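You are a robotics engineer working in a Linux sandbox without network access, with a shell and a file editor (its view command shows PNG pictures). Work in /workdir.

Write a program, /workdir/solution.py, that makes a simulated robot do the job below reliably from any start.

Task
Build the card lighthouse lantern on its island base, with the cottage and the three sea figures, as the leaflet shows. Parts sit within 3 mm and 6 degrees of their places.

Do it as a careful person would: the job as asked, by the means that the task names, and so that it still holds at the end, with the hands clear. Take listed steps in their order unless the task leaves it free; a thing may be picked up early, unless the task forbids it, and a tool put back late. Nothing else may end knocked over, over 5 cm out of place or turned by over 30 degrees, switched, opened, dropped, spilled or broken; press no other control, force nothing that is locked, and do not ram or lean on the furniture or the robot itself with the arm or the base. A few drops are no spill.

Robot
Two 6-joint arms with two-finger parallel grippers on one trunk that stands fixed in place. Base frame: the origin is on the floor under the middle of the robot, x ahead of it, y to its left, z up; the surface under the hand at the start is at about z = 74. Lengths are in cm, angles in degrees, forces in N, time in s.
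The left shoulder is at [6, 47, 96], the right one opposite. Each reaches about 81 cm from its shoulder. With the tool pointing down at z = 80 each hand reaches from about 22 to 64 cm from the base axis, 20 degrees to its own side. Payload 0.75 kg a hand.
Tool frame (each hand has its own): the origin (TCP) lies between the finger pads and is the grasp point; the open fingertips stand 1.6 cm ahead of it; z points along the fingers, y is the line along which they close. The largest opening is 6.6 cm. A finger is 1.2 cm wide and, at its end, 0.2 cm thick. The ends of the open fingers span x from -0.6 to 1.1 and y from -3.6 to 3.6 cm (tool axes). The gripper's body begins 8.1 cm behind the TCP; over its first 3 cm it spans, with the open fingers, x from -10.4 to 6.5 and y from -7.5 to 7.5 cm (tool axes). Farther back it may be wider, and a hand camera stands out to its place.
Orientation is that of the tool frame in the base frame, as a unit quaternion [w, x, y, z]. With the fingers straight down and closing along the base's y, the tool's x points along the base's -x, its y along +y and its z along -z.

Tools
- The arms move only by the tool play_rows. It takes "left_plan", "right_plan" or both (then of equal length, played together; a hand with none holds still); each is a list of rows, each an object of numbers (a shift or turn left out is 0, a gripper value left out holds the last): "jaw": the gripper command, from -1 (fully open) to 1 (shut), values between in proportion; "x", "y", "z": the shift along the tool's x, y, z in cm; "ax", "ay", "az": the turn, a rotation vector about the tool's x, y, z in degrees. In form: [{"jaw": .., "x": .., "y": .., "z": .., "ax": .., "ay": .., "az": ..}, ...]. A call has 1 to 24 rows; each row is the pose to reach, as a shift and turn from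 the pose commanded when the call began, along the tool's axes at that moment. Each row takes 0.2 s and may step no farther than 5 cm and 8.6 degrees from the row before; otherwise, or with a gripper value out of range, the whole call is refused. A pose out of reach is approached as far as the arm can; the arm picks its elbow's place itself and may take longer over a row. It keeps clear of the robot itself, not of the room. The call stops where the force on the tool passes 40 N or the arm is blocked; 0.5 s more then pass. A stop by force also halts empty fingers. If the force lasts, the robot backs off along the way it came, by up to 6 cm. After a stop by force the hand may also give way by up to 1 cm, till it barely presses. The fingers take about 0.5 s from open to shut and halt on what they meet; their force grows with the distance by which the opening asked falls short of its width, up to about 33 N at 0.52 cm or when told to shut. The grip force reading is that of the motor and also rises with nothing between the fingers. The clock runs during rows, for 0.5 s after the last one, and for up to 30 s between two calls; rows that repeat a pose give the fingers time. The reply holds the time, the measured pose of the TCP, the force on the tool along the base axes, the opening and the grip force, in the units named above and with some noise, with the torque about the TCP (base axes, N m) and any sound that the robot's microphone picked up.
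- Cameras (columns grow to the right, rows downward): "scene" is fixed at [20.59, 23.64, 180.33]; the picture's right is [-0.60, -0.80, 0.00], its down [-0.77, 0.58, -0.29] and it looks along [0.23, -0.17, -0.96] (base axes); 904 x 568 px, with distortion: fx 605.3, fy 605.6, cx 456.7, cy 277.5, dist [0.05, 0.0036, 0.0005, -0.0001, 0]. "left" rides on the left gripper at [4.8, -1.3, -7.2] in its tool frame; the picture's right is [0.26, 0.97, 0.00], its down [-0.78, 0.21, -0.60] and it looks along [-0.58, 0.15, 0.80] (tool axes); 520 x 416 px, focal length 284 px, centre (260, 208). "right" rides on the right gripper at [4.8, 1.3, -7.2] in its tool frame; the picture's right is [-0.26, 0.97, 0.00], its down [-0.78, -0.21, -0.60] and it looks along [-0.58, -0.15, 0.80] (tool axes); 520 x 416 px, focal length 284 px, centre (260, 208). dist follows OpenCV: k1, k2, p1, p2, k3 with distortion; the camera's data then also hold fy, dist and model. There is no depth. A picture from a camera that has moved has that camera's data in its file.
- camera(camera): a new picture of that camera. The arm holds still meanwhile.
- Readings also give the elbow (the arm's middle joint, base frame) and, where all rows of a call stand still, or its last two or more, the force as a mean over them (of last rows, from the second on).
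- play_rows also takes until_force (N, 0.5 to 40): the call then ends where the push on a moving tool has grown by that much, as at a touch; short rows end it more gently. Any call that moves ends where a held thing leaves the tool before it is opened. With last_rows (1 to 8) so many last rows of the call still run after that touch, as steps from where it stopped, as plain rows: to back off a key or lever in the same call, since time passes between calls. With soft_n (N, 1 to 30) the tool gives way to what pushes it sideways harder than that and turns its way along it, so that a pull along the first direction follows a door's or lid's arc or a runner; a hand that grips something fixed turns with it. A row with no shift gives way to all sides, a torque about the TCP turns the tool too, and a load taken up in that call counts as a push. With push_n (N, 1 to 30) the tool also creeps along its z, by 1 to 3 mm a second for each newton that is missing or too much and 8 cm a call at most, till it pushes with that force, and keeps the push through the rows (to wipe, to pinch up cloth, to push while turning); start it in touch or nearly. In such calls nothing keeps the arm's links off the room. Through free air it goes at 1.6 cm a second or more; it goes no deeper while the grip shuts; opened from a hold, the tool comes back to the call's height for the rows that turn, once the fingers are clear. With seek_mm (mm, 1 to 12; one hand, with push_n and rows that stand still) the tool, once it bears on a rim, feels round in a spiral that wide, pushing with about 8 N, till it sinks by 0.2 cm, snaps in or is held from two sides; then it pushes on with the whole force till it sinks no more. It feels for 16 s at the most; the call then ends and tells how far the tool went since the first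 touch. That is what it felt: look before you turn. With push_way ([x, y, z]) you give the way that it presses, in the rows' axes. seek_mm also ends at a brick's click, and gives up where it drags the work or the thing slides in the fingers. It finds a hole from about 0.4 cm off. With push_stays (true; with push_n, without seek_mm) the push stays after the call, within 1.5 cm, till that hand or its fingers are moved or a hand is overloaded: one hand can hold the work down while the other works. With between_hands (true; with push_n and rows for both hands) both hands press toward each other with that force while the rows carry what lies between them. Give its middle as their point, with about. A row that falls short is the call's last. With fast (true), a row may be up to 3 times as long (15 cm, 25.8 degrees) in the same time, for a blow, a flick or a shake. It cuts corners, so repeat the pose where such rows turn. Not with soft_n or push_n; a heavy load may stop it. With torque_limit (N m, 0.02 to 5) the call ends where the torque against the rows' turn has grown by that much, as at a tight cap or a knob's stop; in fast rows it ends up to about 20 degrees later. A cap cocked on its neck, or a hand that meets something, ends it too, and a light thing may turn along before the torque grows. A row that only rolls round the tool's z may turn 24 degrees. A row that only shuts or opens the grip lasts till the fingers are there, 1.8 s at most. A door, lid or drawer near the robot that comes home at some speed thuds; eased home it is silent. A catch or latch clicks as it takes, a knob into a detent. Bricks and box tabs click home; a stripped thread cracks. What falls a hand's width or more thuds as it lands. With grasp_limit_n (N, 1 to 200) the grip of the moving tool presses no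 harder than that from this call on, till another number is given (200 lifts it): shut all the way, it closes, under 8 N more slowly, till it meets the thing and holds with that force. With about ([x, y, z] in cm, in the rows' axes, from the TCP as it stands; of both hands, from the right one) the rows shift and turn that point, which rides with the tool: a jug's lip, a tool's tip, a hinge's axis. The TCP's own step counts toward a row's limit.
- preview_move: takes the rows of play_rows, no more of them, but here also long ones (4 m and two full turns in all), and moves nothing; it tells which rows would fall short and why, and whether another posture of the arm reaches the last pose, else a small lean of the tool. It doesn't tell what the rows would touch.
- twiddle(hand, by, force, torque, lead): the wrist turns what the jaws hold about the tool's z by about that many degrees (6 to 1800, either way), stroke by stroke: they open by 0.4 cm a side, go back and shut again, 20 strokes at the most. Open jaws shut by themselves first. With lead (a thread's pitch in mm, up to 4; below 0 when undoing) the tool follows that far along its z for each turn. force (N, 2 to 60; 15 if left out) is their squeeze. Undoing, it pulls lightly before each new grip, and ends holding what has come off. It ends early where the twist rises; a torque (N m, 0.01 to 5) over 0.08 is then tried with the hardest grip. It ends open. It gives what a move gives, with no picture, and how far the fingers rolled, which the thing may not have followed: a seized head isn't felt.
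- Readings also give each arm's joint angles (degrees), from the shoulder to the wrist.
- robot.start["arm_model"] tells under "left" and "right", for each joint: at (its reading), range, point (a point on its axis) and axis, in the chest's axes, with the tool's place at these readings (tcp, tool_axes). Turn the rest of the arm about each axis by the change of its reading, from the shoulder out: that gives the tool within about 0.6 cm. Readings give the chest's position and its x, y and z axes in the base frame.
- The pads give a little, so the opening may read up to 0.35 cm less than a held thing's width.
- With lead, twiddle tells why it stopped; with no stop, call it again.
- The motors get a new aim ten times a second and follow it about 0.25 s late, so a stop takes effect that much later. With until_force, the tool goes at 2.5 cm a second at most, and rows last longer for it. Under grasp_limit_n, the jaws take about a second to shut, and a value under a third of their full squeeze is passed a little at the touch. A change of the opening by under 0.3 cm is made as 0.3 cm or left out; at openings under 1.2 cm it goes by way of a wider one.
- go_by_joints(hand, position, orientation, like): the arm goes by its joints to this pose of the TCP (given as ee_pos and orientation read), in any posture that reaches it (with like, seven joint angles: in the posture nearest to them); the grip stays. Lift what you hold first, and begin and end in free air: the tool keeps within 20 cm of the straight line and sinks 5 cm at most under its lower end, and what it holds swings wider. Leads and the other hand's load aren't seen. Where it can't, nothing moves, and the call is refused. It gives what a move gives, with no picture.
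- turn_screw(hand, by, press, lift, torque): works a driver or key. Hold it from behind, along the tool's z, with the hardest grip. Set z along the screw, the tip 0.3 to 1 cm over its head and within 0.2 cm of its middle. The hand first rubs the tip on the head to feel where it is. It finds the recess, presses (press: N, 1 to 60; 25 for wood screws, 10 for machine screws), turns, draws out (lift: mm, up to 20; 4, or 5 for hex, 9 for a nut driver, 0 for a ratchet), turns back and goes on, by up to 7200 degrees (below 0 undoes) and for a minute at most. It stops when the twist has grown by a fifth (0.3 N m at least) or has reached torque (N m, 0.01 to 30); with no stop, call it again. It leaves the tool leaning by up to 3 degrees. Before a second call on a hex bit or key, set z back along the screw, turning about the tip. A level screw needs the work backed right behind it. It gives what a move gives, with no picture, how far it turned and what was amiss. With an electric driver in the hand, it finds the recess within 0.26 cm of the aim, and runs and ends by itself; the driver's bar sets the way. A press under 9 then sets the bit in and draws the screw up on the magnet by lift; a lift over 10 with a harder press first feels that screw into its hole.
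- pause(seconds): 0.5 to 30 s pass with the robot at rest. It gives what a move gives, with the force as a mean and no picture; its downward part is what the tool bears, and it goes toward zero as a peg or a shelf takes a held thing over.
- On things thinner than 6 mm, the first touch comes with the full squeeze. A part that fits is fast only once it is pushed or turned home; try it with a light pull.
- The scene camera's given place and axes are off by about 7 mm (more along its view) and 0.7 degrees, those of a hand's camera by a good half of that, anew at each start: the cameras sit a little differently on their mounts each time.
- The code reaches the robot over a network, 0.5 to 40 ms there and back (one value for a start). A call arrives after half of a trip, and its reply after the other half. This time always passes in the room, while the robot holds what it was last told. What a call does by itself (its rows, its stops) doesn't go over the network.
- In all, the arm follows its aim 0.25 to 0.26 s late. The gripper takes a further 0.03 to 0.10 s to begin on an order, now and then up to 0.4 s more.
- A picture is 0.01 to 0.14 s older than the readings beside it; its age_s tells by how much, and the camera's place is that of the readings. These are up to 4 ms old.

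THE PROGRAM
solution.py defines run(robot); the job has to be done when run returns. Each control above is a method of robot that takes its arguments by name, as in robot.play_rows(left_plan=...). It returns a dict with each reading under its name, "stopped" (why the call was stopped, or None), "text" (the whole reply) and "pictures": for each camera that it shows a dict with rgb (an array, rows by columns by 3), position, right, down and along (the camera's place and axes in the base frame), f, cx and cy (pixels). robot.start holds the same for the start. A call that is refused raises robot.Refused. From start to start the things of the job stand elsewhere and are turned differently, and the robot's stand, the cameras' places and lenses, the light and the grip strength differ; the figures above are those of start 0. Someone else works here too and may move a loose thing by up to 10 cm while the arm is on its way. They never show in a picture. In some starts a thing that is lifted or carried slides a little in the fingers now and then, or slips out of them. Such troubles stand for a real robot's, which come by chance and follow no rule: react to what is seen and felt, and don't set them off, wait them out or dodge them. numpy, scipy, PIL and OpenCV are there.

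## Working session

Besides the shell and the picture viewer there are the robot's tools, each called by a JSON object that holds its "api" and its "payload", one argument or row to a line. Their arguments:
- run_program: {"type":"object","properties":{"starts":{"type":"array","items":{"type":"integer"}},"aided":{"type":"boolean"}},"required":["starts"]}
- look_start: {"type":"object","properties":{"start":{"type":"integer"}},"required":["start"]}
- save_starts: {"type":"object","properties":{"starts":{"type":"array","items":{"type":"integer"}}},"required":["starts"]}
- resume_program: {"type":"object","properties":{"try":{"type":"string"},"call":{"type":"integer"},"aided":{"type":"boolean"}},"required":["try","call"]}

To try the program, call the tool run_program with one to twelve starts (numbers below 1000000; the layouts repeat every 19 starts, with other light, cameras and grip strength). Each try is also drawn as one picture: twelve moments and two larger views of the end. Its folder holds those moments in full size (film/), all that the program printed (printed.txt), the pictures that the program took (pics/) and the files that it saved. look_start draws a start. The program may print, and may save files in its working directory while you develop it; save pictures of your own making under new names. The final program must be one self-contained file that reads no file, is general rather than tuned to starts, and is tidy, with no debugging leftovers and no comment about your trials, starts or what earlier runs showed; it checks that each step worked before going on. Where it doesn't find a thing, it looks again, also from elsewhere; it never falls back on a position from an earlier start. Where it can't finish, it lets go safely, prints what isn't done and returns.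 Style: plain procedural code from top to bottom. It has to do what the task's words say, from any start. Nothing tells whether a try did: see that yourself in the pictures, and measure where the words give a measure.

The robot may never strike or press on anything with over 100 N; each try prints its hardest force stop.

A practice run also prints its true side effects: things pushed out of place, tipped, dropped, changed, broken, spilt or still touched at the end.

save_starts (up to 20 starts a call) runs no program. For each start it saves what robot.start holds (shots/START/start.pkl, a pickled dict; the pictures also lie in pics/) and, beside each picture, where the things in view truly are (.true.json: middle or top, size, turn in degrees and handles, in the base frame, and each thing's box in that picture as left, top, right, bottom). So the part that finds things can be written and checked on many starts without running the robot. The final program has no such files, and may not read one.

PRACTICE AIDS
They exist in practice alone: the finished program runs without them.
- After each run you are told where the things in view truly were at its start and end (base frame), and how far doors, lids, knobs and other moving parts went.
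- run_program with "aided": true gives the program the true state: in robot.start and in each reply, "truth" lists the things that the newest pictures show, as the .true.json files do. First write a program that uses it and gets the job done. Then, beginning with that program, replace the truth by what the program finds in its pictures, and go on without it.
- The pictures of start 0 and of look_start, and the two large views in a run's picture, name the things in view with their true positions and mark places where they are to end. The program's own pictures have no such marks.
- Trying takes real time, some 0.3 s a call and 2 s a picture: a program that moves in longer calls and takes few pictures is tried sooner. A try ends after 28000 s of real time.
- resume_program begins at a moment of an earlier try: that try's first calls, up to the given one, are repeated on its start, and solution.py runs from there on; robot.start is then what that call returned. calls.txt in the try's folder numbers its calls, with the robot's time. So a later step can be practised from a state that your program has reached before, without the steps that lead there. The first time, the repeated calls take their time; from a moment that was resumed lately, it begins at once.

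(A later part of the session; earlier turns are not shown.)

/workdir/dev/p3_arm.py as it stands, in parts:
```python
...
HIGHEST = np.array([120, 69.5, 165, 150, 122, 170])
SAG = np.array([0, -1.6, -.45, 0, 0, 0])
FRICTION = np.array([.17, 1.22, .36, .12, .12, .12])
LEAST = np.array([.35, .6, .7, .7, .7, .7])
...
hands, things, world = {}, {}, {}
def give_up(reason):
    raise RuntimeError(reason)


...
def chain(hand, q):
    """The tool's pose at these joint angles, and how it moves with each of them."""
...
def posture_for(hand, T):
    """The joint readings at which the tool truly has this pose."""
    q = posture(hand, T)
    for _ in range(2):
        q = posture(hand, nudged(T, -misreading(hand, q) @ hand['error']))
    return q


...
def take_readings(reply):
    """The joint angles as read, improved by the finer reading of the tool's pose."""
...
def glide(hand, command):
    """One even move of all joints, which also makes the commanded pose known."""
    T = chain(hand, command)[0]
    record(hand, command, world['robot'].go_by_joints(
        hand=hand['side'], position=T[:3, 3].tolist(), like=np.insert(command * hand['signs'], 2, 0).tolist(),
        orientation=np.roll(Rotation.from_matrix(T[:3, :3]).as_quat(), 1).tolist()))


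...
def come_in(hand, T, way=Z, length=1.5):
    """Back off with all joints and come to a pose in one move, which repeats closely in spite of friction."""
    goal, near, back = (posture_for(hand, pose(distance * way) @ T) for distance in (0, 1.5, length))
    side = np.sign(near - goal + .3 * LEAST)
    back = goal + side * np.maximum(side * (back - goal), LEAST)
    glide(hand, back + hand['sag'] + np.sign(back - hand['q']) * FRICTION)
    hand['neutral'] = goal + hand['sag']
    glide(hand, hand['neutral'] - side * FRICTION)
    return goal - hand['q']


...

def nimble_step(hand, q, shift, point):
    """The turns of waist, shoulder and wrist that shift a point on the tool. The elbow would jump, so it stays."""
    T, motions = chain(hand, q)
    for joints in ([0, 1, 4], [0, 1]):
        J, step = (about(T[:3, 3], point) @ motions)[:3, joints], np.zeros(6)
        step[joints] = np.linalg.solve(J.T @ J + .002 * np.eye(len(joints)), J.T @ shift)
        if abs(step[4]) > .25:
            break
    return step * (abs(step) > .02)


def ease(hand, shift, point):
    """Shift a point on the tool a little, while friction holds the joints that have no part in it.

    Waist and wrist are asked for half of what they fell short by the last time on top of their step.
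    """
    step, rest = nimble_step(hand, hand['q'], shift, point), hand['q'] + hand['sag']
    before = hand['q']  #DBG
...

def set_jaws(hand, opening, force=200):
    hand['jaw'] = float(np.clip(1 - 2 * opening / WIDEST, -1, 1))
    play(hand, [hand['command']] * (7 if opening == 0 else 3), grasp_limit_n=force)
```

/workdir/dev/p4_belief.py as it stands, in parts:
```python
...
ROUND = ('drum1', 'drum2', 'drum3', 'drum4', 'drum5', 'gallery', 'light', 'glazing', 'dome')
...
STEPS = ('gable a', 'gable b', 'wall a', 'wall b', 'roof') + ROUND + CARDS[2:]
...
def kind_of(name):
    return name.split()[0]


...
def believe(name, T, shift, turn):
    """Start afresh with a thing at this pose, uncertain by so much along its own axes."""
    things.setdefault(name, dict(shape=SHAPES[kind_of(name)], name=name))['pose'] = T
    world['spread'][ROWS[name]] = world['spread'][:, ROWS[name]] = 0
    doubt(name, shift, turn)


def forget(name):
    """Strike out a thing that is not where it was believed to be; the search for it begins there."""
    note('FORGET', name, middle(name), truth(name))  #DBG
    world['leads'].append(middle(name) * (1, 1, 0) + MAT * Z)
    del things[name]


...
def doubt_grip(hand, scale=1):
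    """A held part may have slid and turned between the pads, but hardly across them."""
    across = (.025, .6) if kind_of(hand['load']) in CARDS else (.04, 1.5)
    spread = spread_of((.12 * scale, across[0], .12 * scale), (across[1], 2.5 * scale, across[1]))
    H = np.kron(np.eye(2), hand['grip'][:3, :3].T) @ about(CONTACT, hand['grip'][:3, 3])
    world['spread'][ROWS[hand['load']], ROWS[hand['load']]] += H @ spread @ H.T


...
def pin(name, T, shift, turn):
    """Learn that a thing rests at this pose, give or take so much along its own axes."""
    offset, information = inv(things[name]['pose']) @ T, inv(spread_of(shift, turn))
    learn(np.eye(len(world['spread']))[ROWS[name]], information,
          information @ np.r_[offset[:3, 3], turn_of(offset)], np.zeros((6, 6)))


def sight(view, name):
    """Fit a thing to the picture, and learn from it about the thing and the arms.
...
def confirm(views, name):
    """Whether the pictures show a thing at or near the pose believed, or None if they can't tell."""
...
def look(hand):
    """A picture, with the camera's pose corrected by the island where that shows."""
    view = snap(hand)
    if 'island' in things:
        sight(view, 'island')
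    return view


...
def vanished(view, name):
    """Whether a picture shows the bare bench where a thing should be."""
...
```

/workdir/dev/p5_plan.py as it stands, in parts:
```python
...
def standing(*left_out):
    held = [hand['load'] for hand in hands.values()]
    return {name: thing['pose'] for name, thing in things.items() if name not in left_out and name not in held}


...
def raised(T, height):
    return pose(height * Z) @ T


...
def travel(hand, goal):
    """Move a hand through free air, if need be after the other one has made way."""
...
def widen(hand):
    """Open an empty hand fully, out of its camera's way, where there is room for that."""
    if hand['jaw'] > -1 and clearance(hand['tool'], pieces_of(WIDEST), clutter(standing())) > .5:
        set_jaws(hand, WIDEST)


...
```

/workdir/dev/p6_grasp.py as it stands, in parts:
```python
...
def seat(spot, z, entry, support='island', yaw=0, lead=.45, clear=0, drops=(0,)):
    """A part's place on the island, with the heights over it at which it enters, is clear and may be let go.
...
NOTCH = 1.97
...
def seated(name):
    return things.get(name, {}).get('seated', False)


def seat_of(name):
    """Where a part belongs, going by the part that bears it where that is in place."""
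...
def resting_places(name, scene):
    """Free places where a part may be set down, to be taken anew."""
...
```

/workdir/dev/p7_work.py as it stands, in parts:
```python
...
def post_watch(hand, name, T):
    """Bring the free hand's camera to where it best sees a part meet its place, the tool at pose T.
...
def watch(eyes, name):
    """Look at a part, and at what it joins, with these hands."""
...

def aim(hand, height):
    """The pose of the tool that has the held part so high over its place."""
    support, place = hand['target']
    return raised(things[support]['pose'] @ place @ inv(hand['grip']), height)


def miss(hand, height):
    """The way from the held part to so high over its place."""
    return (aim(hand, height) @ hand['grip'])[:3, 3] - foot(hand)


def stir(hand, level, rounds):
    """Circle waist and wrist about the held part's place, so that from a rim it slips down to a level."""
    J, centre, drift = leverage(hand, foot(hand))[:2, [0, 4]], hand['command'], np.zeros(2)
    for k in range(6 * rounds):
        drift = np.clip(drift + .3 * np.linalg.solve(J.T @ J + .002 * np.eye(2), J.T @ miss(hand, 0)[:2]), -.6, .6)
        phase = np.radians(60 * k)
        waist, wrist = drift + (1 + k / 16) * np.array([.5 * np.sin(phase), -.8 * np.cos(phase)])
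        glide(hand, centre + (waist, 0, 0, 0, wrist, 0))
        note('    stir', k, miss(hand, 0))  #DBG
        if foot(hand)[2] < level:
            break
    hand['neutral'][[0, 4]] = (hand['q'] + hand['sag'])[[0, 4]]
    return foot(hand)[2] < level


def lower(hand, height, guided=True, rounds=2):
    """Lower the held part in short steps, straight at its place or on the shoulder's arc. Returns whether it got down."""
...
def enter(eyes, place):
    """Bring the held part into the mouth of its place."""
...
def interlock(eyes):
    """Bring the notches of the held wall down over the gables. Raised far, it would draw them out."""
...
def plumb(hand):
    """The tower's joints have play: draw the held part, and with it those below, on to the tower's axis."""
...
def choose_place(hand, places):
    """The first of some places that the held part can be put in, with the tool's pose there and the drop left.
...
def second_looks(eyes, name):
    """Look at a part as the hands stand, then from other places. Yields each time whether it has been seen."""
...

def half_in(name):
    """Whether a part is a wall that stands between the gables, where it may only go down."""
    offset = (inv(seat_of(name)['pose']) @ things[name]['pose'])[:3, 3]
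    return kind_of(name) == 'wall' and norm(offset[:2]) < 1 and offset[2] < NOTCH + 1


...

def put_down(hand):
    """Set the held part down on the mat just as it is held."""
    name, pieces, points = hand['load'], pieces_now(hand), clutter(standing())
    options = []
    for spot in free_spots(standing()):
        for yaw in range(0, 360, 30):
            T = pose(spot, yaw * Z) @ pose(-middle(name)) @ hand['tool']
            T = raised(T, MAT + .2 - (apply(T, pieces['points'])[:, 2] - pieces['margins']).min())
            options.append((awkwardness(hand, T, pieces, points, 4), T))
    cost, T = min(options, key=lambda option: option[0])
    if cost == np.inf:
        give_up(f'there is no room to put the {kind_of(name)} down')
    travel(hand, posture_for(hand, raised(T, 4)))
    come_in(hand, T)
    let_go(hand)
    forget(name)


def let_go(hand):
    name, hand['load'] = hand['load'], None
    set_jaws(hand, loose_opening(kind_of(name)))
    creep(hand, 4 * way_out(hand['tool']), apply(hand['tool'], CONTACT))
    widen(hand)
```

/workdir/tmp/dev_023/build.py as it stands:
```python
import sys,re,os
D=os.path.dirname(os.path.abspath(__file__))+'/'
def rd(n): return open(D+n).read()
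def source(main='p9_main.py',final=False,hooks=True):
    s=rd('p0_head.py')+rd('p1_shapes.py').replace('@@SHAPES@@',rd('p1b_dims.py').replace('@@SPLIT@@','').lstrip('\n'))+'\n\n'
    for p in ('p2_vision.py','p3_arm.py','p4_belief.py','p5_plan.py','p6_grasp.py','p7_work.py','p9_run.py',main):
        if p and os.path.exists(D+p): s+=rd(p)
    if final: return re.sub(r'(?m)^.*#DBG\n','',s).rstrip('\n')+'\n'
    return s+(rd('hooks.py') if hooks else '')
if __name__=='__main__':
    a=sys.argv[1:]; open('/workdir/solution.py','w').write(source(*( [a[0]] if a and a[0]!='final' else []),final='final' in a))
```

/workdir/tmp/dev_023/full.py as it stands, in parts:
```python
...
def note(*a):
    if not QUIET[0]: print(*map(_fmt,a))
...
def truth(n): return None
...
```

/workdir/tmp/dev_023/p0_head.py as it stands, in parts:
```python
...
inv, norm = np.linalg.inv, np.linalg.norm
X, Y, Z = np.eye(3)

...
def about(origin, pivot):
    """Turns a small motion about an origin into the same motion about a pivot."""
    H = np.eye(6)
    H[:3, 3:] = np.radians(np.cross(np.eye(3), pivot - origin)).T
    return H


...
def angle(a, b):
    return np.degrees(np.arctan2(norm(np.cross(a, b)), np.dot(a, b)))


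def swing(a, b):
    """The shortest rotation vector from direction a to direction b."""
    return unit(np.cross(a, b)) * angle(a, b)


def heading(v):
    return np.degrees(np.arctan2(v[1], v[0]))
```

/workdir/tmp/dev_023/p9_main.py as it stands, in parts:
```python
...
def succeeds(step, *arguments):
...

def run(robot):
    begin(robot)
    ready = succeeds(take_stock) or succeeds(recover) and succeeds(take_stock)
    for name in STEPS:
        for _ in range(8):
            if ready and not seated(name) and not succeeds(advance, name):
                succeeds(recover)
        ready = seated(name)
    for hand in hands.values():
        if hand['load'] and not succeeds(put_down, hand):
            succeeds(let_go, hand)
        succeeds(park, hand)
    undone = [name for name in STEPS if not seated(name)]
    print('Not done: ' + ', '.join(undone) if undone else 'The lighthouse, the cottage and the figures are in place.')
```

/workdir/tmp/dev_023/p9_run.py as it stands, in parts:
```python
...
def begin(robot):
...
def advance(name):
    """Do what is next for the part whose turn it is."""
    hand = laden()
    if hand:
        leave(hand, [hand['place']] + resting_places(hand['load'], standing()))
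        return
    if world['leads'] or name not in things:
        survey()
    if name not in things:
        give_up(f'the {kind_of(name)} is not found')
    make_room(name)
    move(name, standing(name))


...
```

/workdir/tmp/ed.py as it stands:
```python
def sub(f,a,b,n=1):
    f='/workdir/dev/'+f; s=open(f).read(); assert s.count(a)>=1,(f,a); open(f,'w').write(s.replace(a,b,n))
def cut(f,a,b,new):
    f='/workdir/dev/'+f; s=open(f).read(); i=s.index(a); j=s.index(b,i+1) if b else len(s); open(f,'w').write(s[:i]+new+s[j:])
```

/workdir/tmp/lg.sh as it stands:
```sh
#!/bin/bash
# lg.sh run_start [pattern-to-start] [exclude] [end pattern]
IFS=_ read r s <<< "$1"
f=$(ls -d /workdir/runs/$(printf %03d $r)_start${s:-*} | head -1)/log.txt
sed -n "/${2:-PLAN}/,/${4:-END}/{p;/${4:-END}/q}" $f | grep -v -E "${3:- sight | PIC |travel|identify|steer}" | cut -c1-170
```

```bash
cd /workdir/dev; PYTHONPATH=../tmp python - <<'E'
from ed import *
sub('p3_arm.py','SAG = np.array([0, -1.6, -.45, 0, 0, 0])','SAG = np.array([0, -1.6, -.45, 0, -.12, 0])')
sub('p3_arm.py','FRICTION = np.array([.17, 1.22, .36, .12, .12, .12])','FRICTION = np.array([.17, 1.22, .36, .12, .23, .12])\nNIMBLE = [0, 1, 4]')
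sub('p3_arm.py','''    hand['neutral'] = goal + hand['sag']
    glide(hand, hand['neutral'] - side * FRICTION)
''','''    glide(hand, goal + hand['sag'] - side * FRICTION)
    take_readings(world['robot'].pause(seconds=1.5))
''')
sub('p3_arm.py','"""Back off with all joints and come to a pose in one move, which repeats closely in spite of friction."""','"""Back off with all joints, come to a pose in one move and settle: that repeats closely in spite of friction."""')
cut('p3_arm.py','def nimble_step(','def set_jaws','''def nimble_step(hand, q, shift, point):
    """The turns of waist, shoulder and wrist that shift a point on the tool. The elbow would jump, so it stays."""
    T, motions = chain(hand, q)
    J, step = (about(T[:3, 3], point) @ motions)[:3, NIMBLE], np.zeros(6)
    step[NIMBLE] = np.linalg.solve(J.T @ J + .002 * np.eye(3), J.T @ shift)
    return step * (abs(step) > (.02, .02, 0, 0, .1, 0))


def ease(hand, shift, point):
    """Shift a point on the tool a little, while friction holds the joints that have no part in it."""
    step, sag = nimble_step(hand, hand['q'], shift, point), np.r_[SAG[0], hand['sag'][1], SAG[2:]]
    before = hand['q']  #DBG
    glide(hand, hand['q'] + sag + step + np.sign(step) * FRICTION)
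    note('    ease', step, hand['q'] - before - step)  #DBG


''')
sub('p7_work.py','''    hand['neutral'][[0, 4]] = (hand['q'] + hand['sag'])[[0, 4]]
''','')
sub('p7_work.py','''def aim(hand, height):''','''def check_support(eyes, name):
    """Make sure that the part which is to bear the held one is still there."""
    views = [look(hand) for hand in eyes]
    if not any(sight(view, name) for view in views) and any(vanished(view, name) for view in views):
        if confirm(views, name) is False:
            forget(name)
            give_up(f'the {name} has left its place')


def aim(hand, height):''')
cut('p7_work.py','def half_in(','def put_down(','''def off_seat(name):
    """A part's pose in the frame of its seat."""
    return inv(seat_of(name)['pose']) @ things[name]['pose']


def half_in(name):
    """Whether a part is a wall that stands between the gables, where it may only go down."""
    return kind_of(name) == 'wall' and norm(off_seat(name)[:2, 3]) < 1 and off_seat(name)[2, 3] < NOTCH + 1


def verify(eyes, name, T, final=True):
    """Make sure that a part is to be seen about pose T and, if that is final, that it sits in its seat."""
    believe(name, T, .15, 3)
    for seen in second_looks(eyes, name):
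        offset = off_seat(name)
        note('  left', name, seen, offset[:3, 3], angle(offset[:3, 2], Z), truth(name))  #DBG
        if seen and (not final or norm(offset[:3, 3]) < .28 and angle(offset[:3, 2], Z) < 5.5):
            things[name].update(seated=final, score=2)
            return
    things[name]['seated'] = False
    if not seen:
        forget(name)
    give_up(f'the {kind_of(name)} is not where it was put')


def leave(hand, places):
    """Lower the held part into a place, let go and see whether it sits there."""
    name, (place, T, drop) = hand['load'], choose_place(hand, places)
    support, stacked = things[place['support']], name in ROUND and place['final']
    target = inv(support['pose']) @ raised(T, -drop) @ hand['grip']
    hand['target'] = place['support'], target
    if half_in(name):
        eyes = post_watch(hand, name, T)
    else:
        travel(hand, posture_for(hand, aim(hand, place['clear'] + .5)))
        doubt_grip(hand)
        eyes = post_watch(hand, name, T)
        come_in(hand, aim(hand, place['clear']))
        if place['support'] != 'island':
            check_support(eyes, place['support'])
        enter(eyes, place)
    if kind_of(name) == 'wall':
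        interlock(eyes)
    lower(hand, drop)
    if watch(eyes, name) and miss(hand, drop)[2] < -.25:
        lower(hand, drop)
    if stacked:
        plumb(hand)
    note('  in', name, miss(hand, drop), hand['q'], truth(name))  #DBG
    let_go(hand)
    verify(eyes, name, support['pose'] @ target, place['final'])
    if stacked:
        pin(name, support['pose'] @ target, (.05, .05, .015), (.2, .2, 90))


''')
sub('p9_run.py','''        leave(hand, [hand['place']] + resting_places(hand['load'], standing()))
''','''        places = [hand['place']] * (hand['load'] == name or not hand['place']['final'])
        leave(hand, places + resting_places(hand['load'], standing()))
''')
cut('p9_main.py','def run(robot)',None,'''def undone():
    return [name for name in STEPS if not seated(name)]


def build():
    """Take the steps in their order, until all are done or one of them has failed too often."""
    tries = dict.fromkeys(STEPS, 0)
    while undone() and tries[undone()[0]] < 8:
        name = undone()[0]
        tries[name] += 1
        if not succeeds(advance, name):
            succeeds(recover)


def look_over():
    """See that cottage and tower still stand, by the parts that top them."""
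    for name in ('roof', 'dome'):
        verify([], name, things[name]['pose'])


def run(robot):
    begin(robot)
    if succeeds(take_stock) or succeeds(recover) and succeeds(take_stock):
        build()
        if not undone() and not succeeds(look_over):
            succeeds(recover)
            build()
    for hand in hands.values():
        if hand['load'] and not succeeds(put_down, hand):
            succeeds(let_go, hand)
        succeeds(park, hand)
    print('Not done: ' + ', '.join(undone()) if undone() else 'The lighthouse, the cottage and the figures are in place.')
''')
cut('p0_head.py','def swing(','def heading(','')
sub('p0_head.py','X, Y, Z = np.eye(3)','Y, Z = np.eye(3)[1:]')
E
cd ..; grep -n neutral dev/p*.py; python dev/build.py; python tmp/undef.py
```

```text
unused _os
```

{"api": "run_program", "payload": {
  "starts": [25,32],
  "aided": true
}}

```text
start 25: the program ran to its end; ended at 4990 s after 956 calls; force stops 0; side effects: none; picture: runs/026_start25/film.png
truly, at the start (base frame, cm): widest tower drum middle [54.8, 13.0, 76.5], turned -90.0 degrees; wide tower drum middle [67.6, 17.0, 75.6], turned 117.0 degrees; medium tower drum middle [27.8, 16.2, 76.5], turned 5.0 degrees; narrow tower drum middle [49.3, 32.5, 75.6], turned 105.0 degrees; narrowest tower drum middle [28.6, 2.8, 76.5], turned -46.0 degrees; tower gallery middle [35.6, 32.9, 75.0], turned -147.0 degrees; battery tea light middle [48.0, 25.9, 76.4], turned 27.0 degrees; lantern glazing middle [37.0, 19.8, 76.9], turned -40.0 degrees; lantern dome middle [28.7, -7.0, 76.8], turned 144.0 degrees; cottage gable middle [55.5, -26.0, 78.5], turned -90.0 degrees; cottage gable middle [55.5, -35.5, 78.5], turned -90.0 degrees; cottage wall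 middle [48.0, -25.4, 76.9], turned -90.0 degrees; cottage wall middle [48.0, -35.4, 76.9], turned -90.0 degrees; cottage roof middle [29.9, -18.0, 77.3], turned 90.0 degrees; whale figure middle [40.0, -26.2, 77.2], turned -90.0 degrees; seahorse figure middle [40.0, -35.5, 78.1], turned -90.0 degrees
truly, at the end (base frame, cm): widest tower drum middle [49.8, -0.7, 78.1], turned -63.0 degrees; wide tower drum middle [67.6, 17.0, 75.6], turned 117.0 degrees; medium tower drum middle [27.8, 16.2, 76.5], turned 5.0 degrees; narrow tower drum middle [49.3, 32.5, 75.6], turned 105.0 degrees; narrowest tower drum middle [28.6, 2.8, 76.5], turned -46.0 degrees; tower gallery middle [35.6, 32.9, 75.0], turned -147.0 degrees; battery tea light middle [48.0, 25.9, 76.4], turned 27.0 degrees; lantern glazing middle [37.0, 19.8, 76.9], turned -40.0 degrees; lantern dome middle [28.7, -7.0, 76.8], turned 144.0 degrees; cottage gable middle [50.0, -14.9, 79.1], turned 180.0 degrees; cottage gable middle [50.0, -9.3, 79.1], turned 0.0 degrees; cottage wall middle [48.0, -12.1, 78.5], turned 90.0 degrees; cottage wall middle [52.0, -12.1, 78.5], turned 90.0 degrees; cottage roof middle [50.0, -12.1, 82.6], turned -90.0 degrees; whale figure middle [40.0, -26.1, 77.2], turned -90.0 degrees; seahorse figure middle [40.0, -35.5, 78.1], turned -90.0 degrees
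Setback: the drum2 is not found
Setback: the drum2 is not found
Setback: the drum2 is not found
Setback: the drum2 is not found
Setback: the drum2 is not found
Setback: the drum2 is not found
Setback: the drum2 is not found
Setback: the drum2 is not found
Not done: drum2, drum3, drum4, drum5, gallery, light, glazing, dome, whale, seahorse, boat

start 32: the program ran to its end; ended at 766 s after 537 calls; force stops 0; side effects: none; picture: runs/026_start32/film.png
truly, at the start (base frame, cm): widest tower drum middle [59.8, 18.0, 76.5], turned -90.0 degrees; wide tower drum middle [47.5, 36.4, 75.6], turned 60.0 degrees; medium tower drum middle [51.2, 15.9, 76.5], turned 19.0 degrees; narrow tower drum middle [31.0, 12.6, 76.2], turned -108.0 degrees; narrowest tower drum middle [65.2, 36.7, 75.6], turned 144.0 degrees; tower gallery middle [31.5, 29.2, 75.8], turned -90.0 degrees; battery tea light middle [67.0, 26.0, 75.2], turned -83.0 degrees; lantern glazing middle [40.5, 27.1, 76.9], turned 29.0 degrees; lantern dome middle [52.0, 24.3, 76.8], turned -117.0 degrees; cottage gable middle [60.5, -21.0, 78.5], turned -90.0 degrees; cottage gable middle [60.5, -30.5, 78.5], turned -90.0 degrees; cottage wall middle [53.0, -20.4, 76.9], turned -90.0 degrees; cottage wall middle [53.0, -30.4, 76.9], turned -90.0 degrees; cottage roof middle [37.9, 2.8, 77.4], turned -23.0 degrees; whale figure middle [45.0, -21.2, 77.2], turned -90.0 degrees; seahorse figure middle [45.0, -30.5, 78.1], turned -90.0 degrees
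truly, at the end (base frame, cm): widest tower drum middle [54.8, 4.3, 78.1], turned -76.0 degrees; wide tower drum middle [54.8, 4.3, 80.7], turned -178.0 degrees; medium tower drum middle [54.8, 4.4, 83.3], turned 92.0 degrees; narrow tower drum middle [54.9, 4.4, 85.9], turned 27.0 degrees; narrowest tower drum middle [54.8, 4.3, 88.5], turned 129.0 degrees; tower gallery middle [54.8, 4.3, 90.5], turned 31.0 degrees; battery tea light middle [67.0, 26.0, 75.2], turned -83.0 degrees; lantern glazing middle [40.5, 27.1, 76.9], turned 29.0 degrees; lantern dome middle [52.0, 24.3, 76.8], turned -117.0 degrees; cottage gable middle [55.0, -9.8, 79.1], turned 180.0 degrees; cottage gable middle [55.0, -4.3, 79.1], turned 180.0 degrees; cottage wall middle [53.0, -7.1, 78.5], turned -90.0 degrees; cottage wall middle [57.0, -7.1, 78.5], turned -90.0 degrees; cottage roof middle [55.0, -7.0, 82.6], turned -90.0 degrees; whale figure middle [45.0, -21.2, 77.2], turned -90.0 degrees; seahorse figure middle [45.0, -30.5, 78.1], turned -90.0 degrees
Setback: things by the light are not where they were
Setback: the light cannot be reached
Setback: the light cannot be reached
Setback: the light cannot be reached
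Setback: the light cannot be reached
Setback: the light cannot be reached
Setback: the light cannot be reached
Setback: the light cannot be reached
Not done: light, glazing, dome, whale, seahorse, boat
```

```bash
cd /workdir; grep -n -E "FOUND|FORGET|TROUBLE|PLAN|outlook" runs/026_start25/log.txt | cut -c1-170 | head -50; grep -E "identify" runs/026_start25/log.txt | awk '$3>63 || $3=="[63"' | head -5; grep -E "identify \[6[5-9]" runs/026_start25/log.txt | head -30
```

```text
375:68|518|705 FOUND island [47.27 -7.26 75.98] [-0.04 -0.00 -0.50] 0.78 None
376:68|518|705 FOUND gallery [35.67 32.69 74.99] [-0.17 0.02 -4.38] 0.92 ([35.6, 32.9, 75.0], -147.0, 0)
377:68|518|705 FOUND glazing [37.05 19.63 76.86] [-0.07 0.08 -3.67] 0.90 ([37.0, 19.8, 76.9], -40.0, 0)
378:68|518|705 FOUND drum3 [27.79 16.07 76.54] [0.53 -0.22 -0.83] 0.87 ([27.8, 16.2, 76.5], 5.0, 0)
379:68|518|705 FOUND drum5 [28.49 2.67 76.50] [-0.02 -0.11 -3.45] 0.89 ([28.6, 2.8, 76.5], -46.0, 0)
380:68|518|705 FOUND drum4 [49.32 32.18 75.64] [0.35 -0.10 -2.06] 0.86 ([49.3, 32.5, 75.6], 105.0, 0)
381:68|518|705 FOUND light [48.05 25.60 76.41] [-0.04 -0.29 1.08] 0.79 ([48.0, 25.9, 76.4], 27.0, 0)
382:68|518|705 FOUND drum1 [54.74 12.67 76.47] [0.05 -0.07 2.02] 0.89 ([54.8, 13.0, 76.5], -90.0, 0)
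383:68|518|705 FOUND gable a [55.06 -26.30 78.49] [-0.19 -0.15 -0.54] 0.85 ([55.5, -26.0, 78.5], -90.0, 90)
384:68|518|705 FOUND wall a [47.60 -25.68 76.91] [0.08 0.14 -0.47] 0.91 ([48.0, -25.4, 76.9], -90.0, 90)
385:68|518|705 FOUND roof [29.69 -18.18 77.12] [-1.81 -2.84 -1.51] 0.85 ([29.9, -18.0, 77.3], 90.0, 2)
386:68|518|705 FOUND dome [28.52 -7.14 76.75] [-0.27 -0.35 0.14] 0.86 ([28.7, -7.0, 76.8], 144.0, 0)
387:68|518|705 FOUND whale [39.61 -26.38 77.23] [-0.66 0.00 -0.75] 0.93 ([40.0, -26.2, 77.2], -90.0, 90)
388:68|518|705 FOUND boat [31.70 -27.31 78.01] [-2.66 -0.01 -2.21] 0.90 None
389:68|518|705 FOUND gable b [54.96 -35.80 78.54] [-0.21 -0.13 -0.62] 0.86 ([55.5, -35.5, 78.5], -90.0, 90)
390:68|518|705 FOUND wall b [47.46 -35.65 76.99] [0.32 1.02 -0.58] 0.91 ([48.0, -35.4, 76.9], -90.0, 90)
391:68|518|705 FOUND seahorse [39.48 -35.67 78.11] [1.02 -0.19 -1.23] 0.78 ([40.0, -35.5, 78.1], -90.0, 90)
392:68|518|705   outlook roof 0.14
393:68|518|706   outlook drum1 0.26
394:68|518|706   outlook drum3 0.27
395:68|518|708   outlook drum4 0.29
396:68|518|709   outlook drum5 0.29
397:68|518|710   outlook gallery 0.59
398:68|518|711   outlook light 1.03
399:68|518|712   outlook glazing 0.38
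400:68|518|713   outlook dome 0.45
401:68|518|713 PLAN gable a 0.06 right 10.00 True [49.63 -9.72 75.46]
490:133|610|799 PLAN gable b 0.01 right 5.00 True [49.58 -15.24 75.47]
565:181|672|862 PLAN wall a 0.14 right 10.00 True [51.52 -12.50 76.46]
677:246|752|957 PLAN wall b 0.01 right 5.00 True [47.68 -12.47 76.46]
789:297|826|1051 PLAN roof 0.14 right 5.00 True [49.60 -12.48 80.11]
923:378|921|1191 PLAN drum1 0.26 left 30.00 True [49.52 -1.06 76.46]
1299:486|1472|1940 TROUBLE the drum2 is not found
1607:553|1982|2631 TROUBLE the drum2 is not found
1916:620|2489|3306 TROUBLE the drum2 is not found
2222:687|2998|3989 TROUBLE the drum2 is not found
2528:754|3500|4654 TROUBLE the drum2 is not found
2833:821|3990|5326 TROUBLE the drum2 is not found
3144:888|4500|5999 TROUBLE the drum2 is not found
3447:955|4979|6649 TROUBLE the drum2 is not found
5|5|6   identify [45.25 4.50 76.70] False island 0.11 0
7|9|11   identify [43.00 -1.25 76.70] False island 0.78 0
7|9|15   identify [35.75 31.75 76.70] False gallery 0.92 0.14
7|9|19   identify [36.25 19.75 76.70] False glazing 0.90 0.23
7|9|23   identify [26.75 17.75 76.70] False drum3 0.87 0.31
14|68|87   identify [69.25 -31.25 76.70] False gable 0.00 0
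14|68|88   identify [65.50 -31.25 76.70] False wall 0.01 0.00
14|68|90   identify [69.50 -31.75 76.70] False wall 0.00 0.00
14|68|91   identify [65.50 -31.25 76.70] False drum4 0.00 0.00
14|68|92   identify [69.50 -31.75 76.70] False drum2 0.05 0.01
20|101|122   identify [69.25 -29.50 76.70] False wall 0.00 0.00
20|101|122   identify [65.25 -29.75 76.70] False boat 0.00 0.00
20|101|123   identify [69.25 -29.50 76.70] False drum4 0.00 0.00
20|101|123   identify [65.25 -29.75 76.70] False drum2 0.00 0.00
23|107|128   identify [66.25 14.25 76.70] False drum4 0.54 0.00
23|107|129   identify [68.00 19.25 76.70] False drum4 0.52 0.00
23|107|158   identify [66.25 14.25 76.70] True drum4 0.55 0.45
23|107|169   identify [68.00 19.25 76.70] True drum4 0.57 0.44
29|162|206   identify [65.75 50.75 76.70] False drum4 0.13 0.06
29|162|229   identify [65.75 50.75 76.70] True drum4 0.30 0.12
42|270|349   identify [68.75 -28.00 76.70] False drum2 0.00 0.00
42|270|358   identify [68.75 -28.00 76.70] True drum2 0.00 0.00
46|303|394   identify [69.75 -30.50 76.70] False drum4 0.00 0.00
46|303|395   identify [65.75 -30.25 76.70] False drum4 0.00 0.00
46|303|424   identify [69.75 -30.50 76.70] True drum4 0.19 0.00
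46|303|431   identify [65.75 -30.25 76.70] True drum2 0.00 0.00
49|338|447   identify [67.75 19.00 76.70] False drum4 0.63 0.00
49|338|469   identify [67.75 19.00 76.70] True drum2 0.75 0.65
55|419|565   identify [67.00 19.25 76.70] False drum4 0.56 0.00
55|419|597   identify [67.00 19.25 76.70] True drum4 0.65 0.25
136|616|803   identify [69.25 -29.25 76.70] False drum2 0.00 0.00
136|616|804   identify [65.25 -30.00 76.70] False drum2 0.00 0.00
140|622|809   identify [65.25 -29.75 76.70] False drum4 0.00 0.00
140|622|810   identify [69.00 -28.25 76.70] False drum2 0.00 0.00
301|837|1058   identify [68.25 -32.00 76.70] False drum4 0.21 0.00
```

```bash
cd /workdir; grep -E "FOUND light|FORGET|TROUBLE|PLAN|outlook" runs/026_start32/log.txt | cut -c1-170 | head -50; bash tmp/lg.sh 26_32 "PLAN light" "xxxx" "TROUBLE" | head -30; grep -E "sight .* light " runs/026_start32/log.txt | head
```

```text
23|88|102 FOUND light [66.75 26.14 75.59] [2.63 -8.38 0.13] 0.72 ([67.0, 26.0, 75.2], -83.0, 90)
23|88|102   outlook roof 0.64
23|88|103   outlook drum1 0.24
23|88|104   outlook drum2 0.25
23|88|104   outlook drum3 0.30
23|88|105   outlook drum4 0.26
23|88|105   outlook drum5 0.35
23|88|106   outlook gallery 0.30
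23|88|106   outlook light 1.15
23|88|107   outlook glazing 0.38
23|88|107   outlook dome 0.51
23|88|108 PLAN gable a 0.58 right 35.00 True [54.96 -4.24 75.47]
76|165|166 PLAN gable b 0.69 right 30.00 True [54.93 -9.76 75.47]
116|222|215 PLAN wall a 1.64 right 40.00 True [56.86 -7.00 76.47]
165|278|284 PLAN wall b 0.72 right 25.00 True [53.02 -6.99 76.47]
221|345|369 PLAN roof 0.65 right 30.00 True [54.94 -7.00 80.12]
271|406|444 PLAN drum1 0.24 left 30.00 True [54.81 4.42 76.46]
308|450|495 PLAN drum2 0.25 left 30.00 True [54.77 4.46 79.07]
348|499|547 PLAN drum3 0.30 left 30.00 True [54.79 4.40 81.67]
392|554|614 PLAN drum4 0.26 left 30.00 True [54.88 4.45 84.29]
439|609|669 PLAN drum5 0.31 left 30.00 True [54.75 4.51 86.88]
481|658|724 PLAN gallery 0.36 left 40.00 True [54.84 4.47 89.48]
525|712|804 PLAN light 1.39 left 30.00 True [54.87 4.44 90.40]
530|724|810 FORGET light [66.85 26.19 75.47] ([67.0, 26.0, 75.2], -83.0, 90)
530|724|811 TROUBLE things by the light are not where they were
535|731|827 PLAN light inf left 175.00 True [54.87 4.44 90.40]
535|731|827 TROUBLE the light cannot be reached
535|731|833 PLAN light inf left 175.00 True [54.87 4.44 90.40]
535|731|833 TROUBLE the light cannot be reached
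535|731|840 PLAN light inf left 175.00 True [54.87 4.44 90.40]
535|731|840 TROUBLE the light cannot be reached
535|731|847 PLAN light inf left 175.00 True [54.87 4.44 90.40]
535|731|847 TROUBLE the light cannot be reached
535|731|854 PLAN light inf left 175.00 True [54.87 4.44 90.40]
535|731|854 TROUBLE the light cannot be reached
535|731|860 PLAN light inf left 175.00 True [54.87 4.44 90.40]
535|731|860 TROUBLE the light cannot be reached
535|731|867 PLAN light inf left 175.00 True [54.87 4.44 90.40]
535|731|867 TROUBLE the light cannot be reached
525|712|804 PLAN light 1.39 left 30.00 True [54.87 4.44 90.40]
526|717|805 travel left [-10.00 48.12 67.47 -37.88 42.99 56.28] 3
530|724|809 PIC 134 left [1.18 1.19 1.22]
530|724|809   sight left island 0.94 44 [0.09 -0.02 0.06 -0.03 -0.10 -0.02] sd [0.16 0.10 0.17 0.26 0.26 0.27]
530|724|809   sight left light 0.48 52 [0.32 -0.23 -0.47 -31.80 3.10 2.91] sd [1.03 1.02 0.92 18.03 18.16 18.47]
530|724|810   sight left light 0.47 52 [0.32 -0.23 -0.46 -31.74 0.30 -2.58] sd [1.09 1.08 0.97 19.00 19.12 19.42]
530|724|810 FORGET light [66.85 26.19 75.47] ([67.0, 26.0, 75.2], -83.0, 90)
530|724|811   identify [65.75 27.00 76.70] False light 0.19 0
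530|724|811 TROUBLE things by the light are not where they were
23|88|102   sight left light 0.90 26 [0.01 -0.01 -0.02 0.72 -2.22 0.11] sd [0.38 0.38 0.35 4.00 4.00 4.00]
274|410|446   sight left light 0.52 50 [-0.03 0.02 0.02 -11.56 0.85 0.61] sd [0.28 0.06 0.22 2.40 3.69 3.87]
274|410|447   sight left light 0.61 55 [0.13 0.03 -0.08 -13.40 8.21 1.49] sd [0.44 0.35 0.37 6.46 7.04 7.14]
442|616|672   sight left light 0.28 27 [-0.11 0.16 0.03 -6.53 5.87 -4.18] sd [0.91 0.90 0.82 15.91 16.05 16.40]
442|616|672   sight left light 0.30 23 [0.14 -0.39 -0.45 -10.88 11.38 1.30] sd [0.97 0.96 0.87 17.00 17.14 17.47]
530|724|809   sight left light 0.48 52 [0.32 -0.23 -0.47 -31.80 3.10 2.91] sd [1.03 1.02 0.92 18.03 18.16 18.47]
530|724|810   sight left light 0.47 52 [0.32 -0.23 -0.46 -31.74 0.30 -2.58] sd [1.09 1.08 0.97 19.00 19.12 19.42]
535|731|820   sight left light 0.95 52 [0.10 0.04 -0.11 -0.05 0.18 -0.23] sd [0.35 0.37 0.37 4.00 4.00 4.00]
```

```bash
cd /workdir; ls; ls dev; wc -l dev/p*.py; ls runs | tail -8
```

```text
dev
pics
runs
shots
solution.py
start0
tmp
build.py
calib.py
core.py
full.py
hooks.py
kin0.py
lib0.py
m_all.py
m_ease.py
m_rep.py
m_slot.py
m_survey.py
p0_head.py
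p1_shapes.py
p1b_dims.py
p2_vision.py
p3_arm.py
p4_belief.py
p5_plan.py
p6_grasp.py
p7_work.py
p9_main.py
p9_run.py
   63 dev/p0_head.py
  115 dev/p1_shapes.py
  169 dev/p1b_dims.py
  245 dev/p2_vision.py
  209 dev/p3_arm.py
  335 dev/p4_belief.py
  183 dev/p5_plan.py
  162 dev/p6_grasp.py
  372 dev/p7_work.py
   52 dev/p9_main.py
   91 dev/p9_run.py
 1996 total
023_start32
023_start37
024_start2
024_start21
025_start22
025_start3
026_start25
026_start32
```

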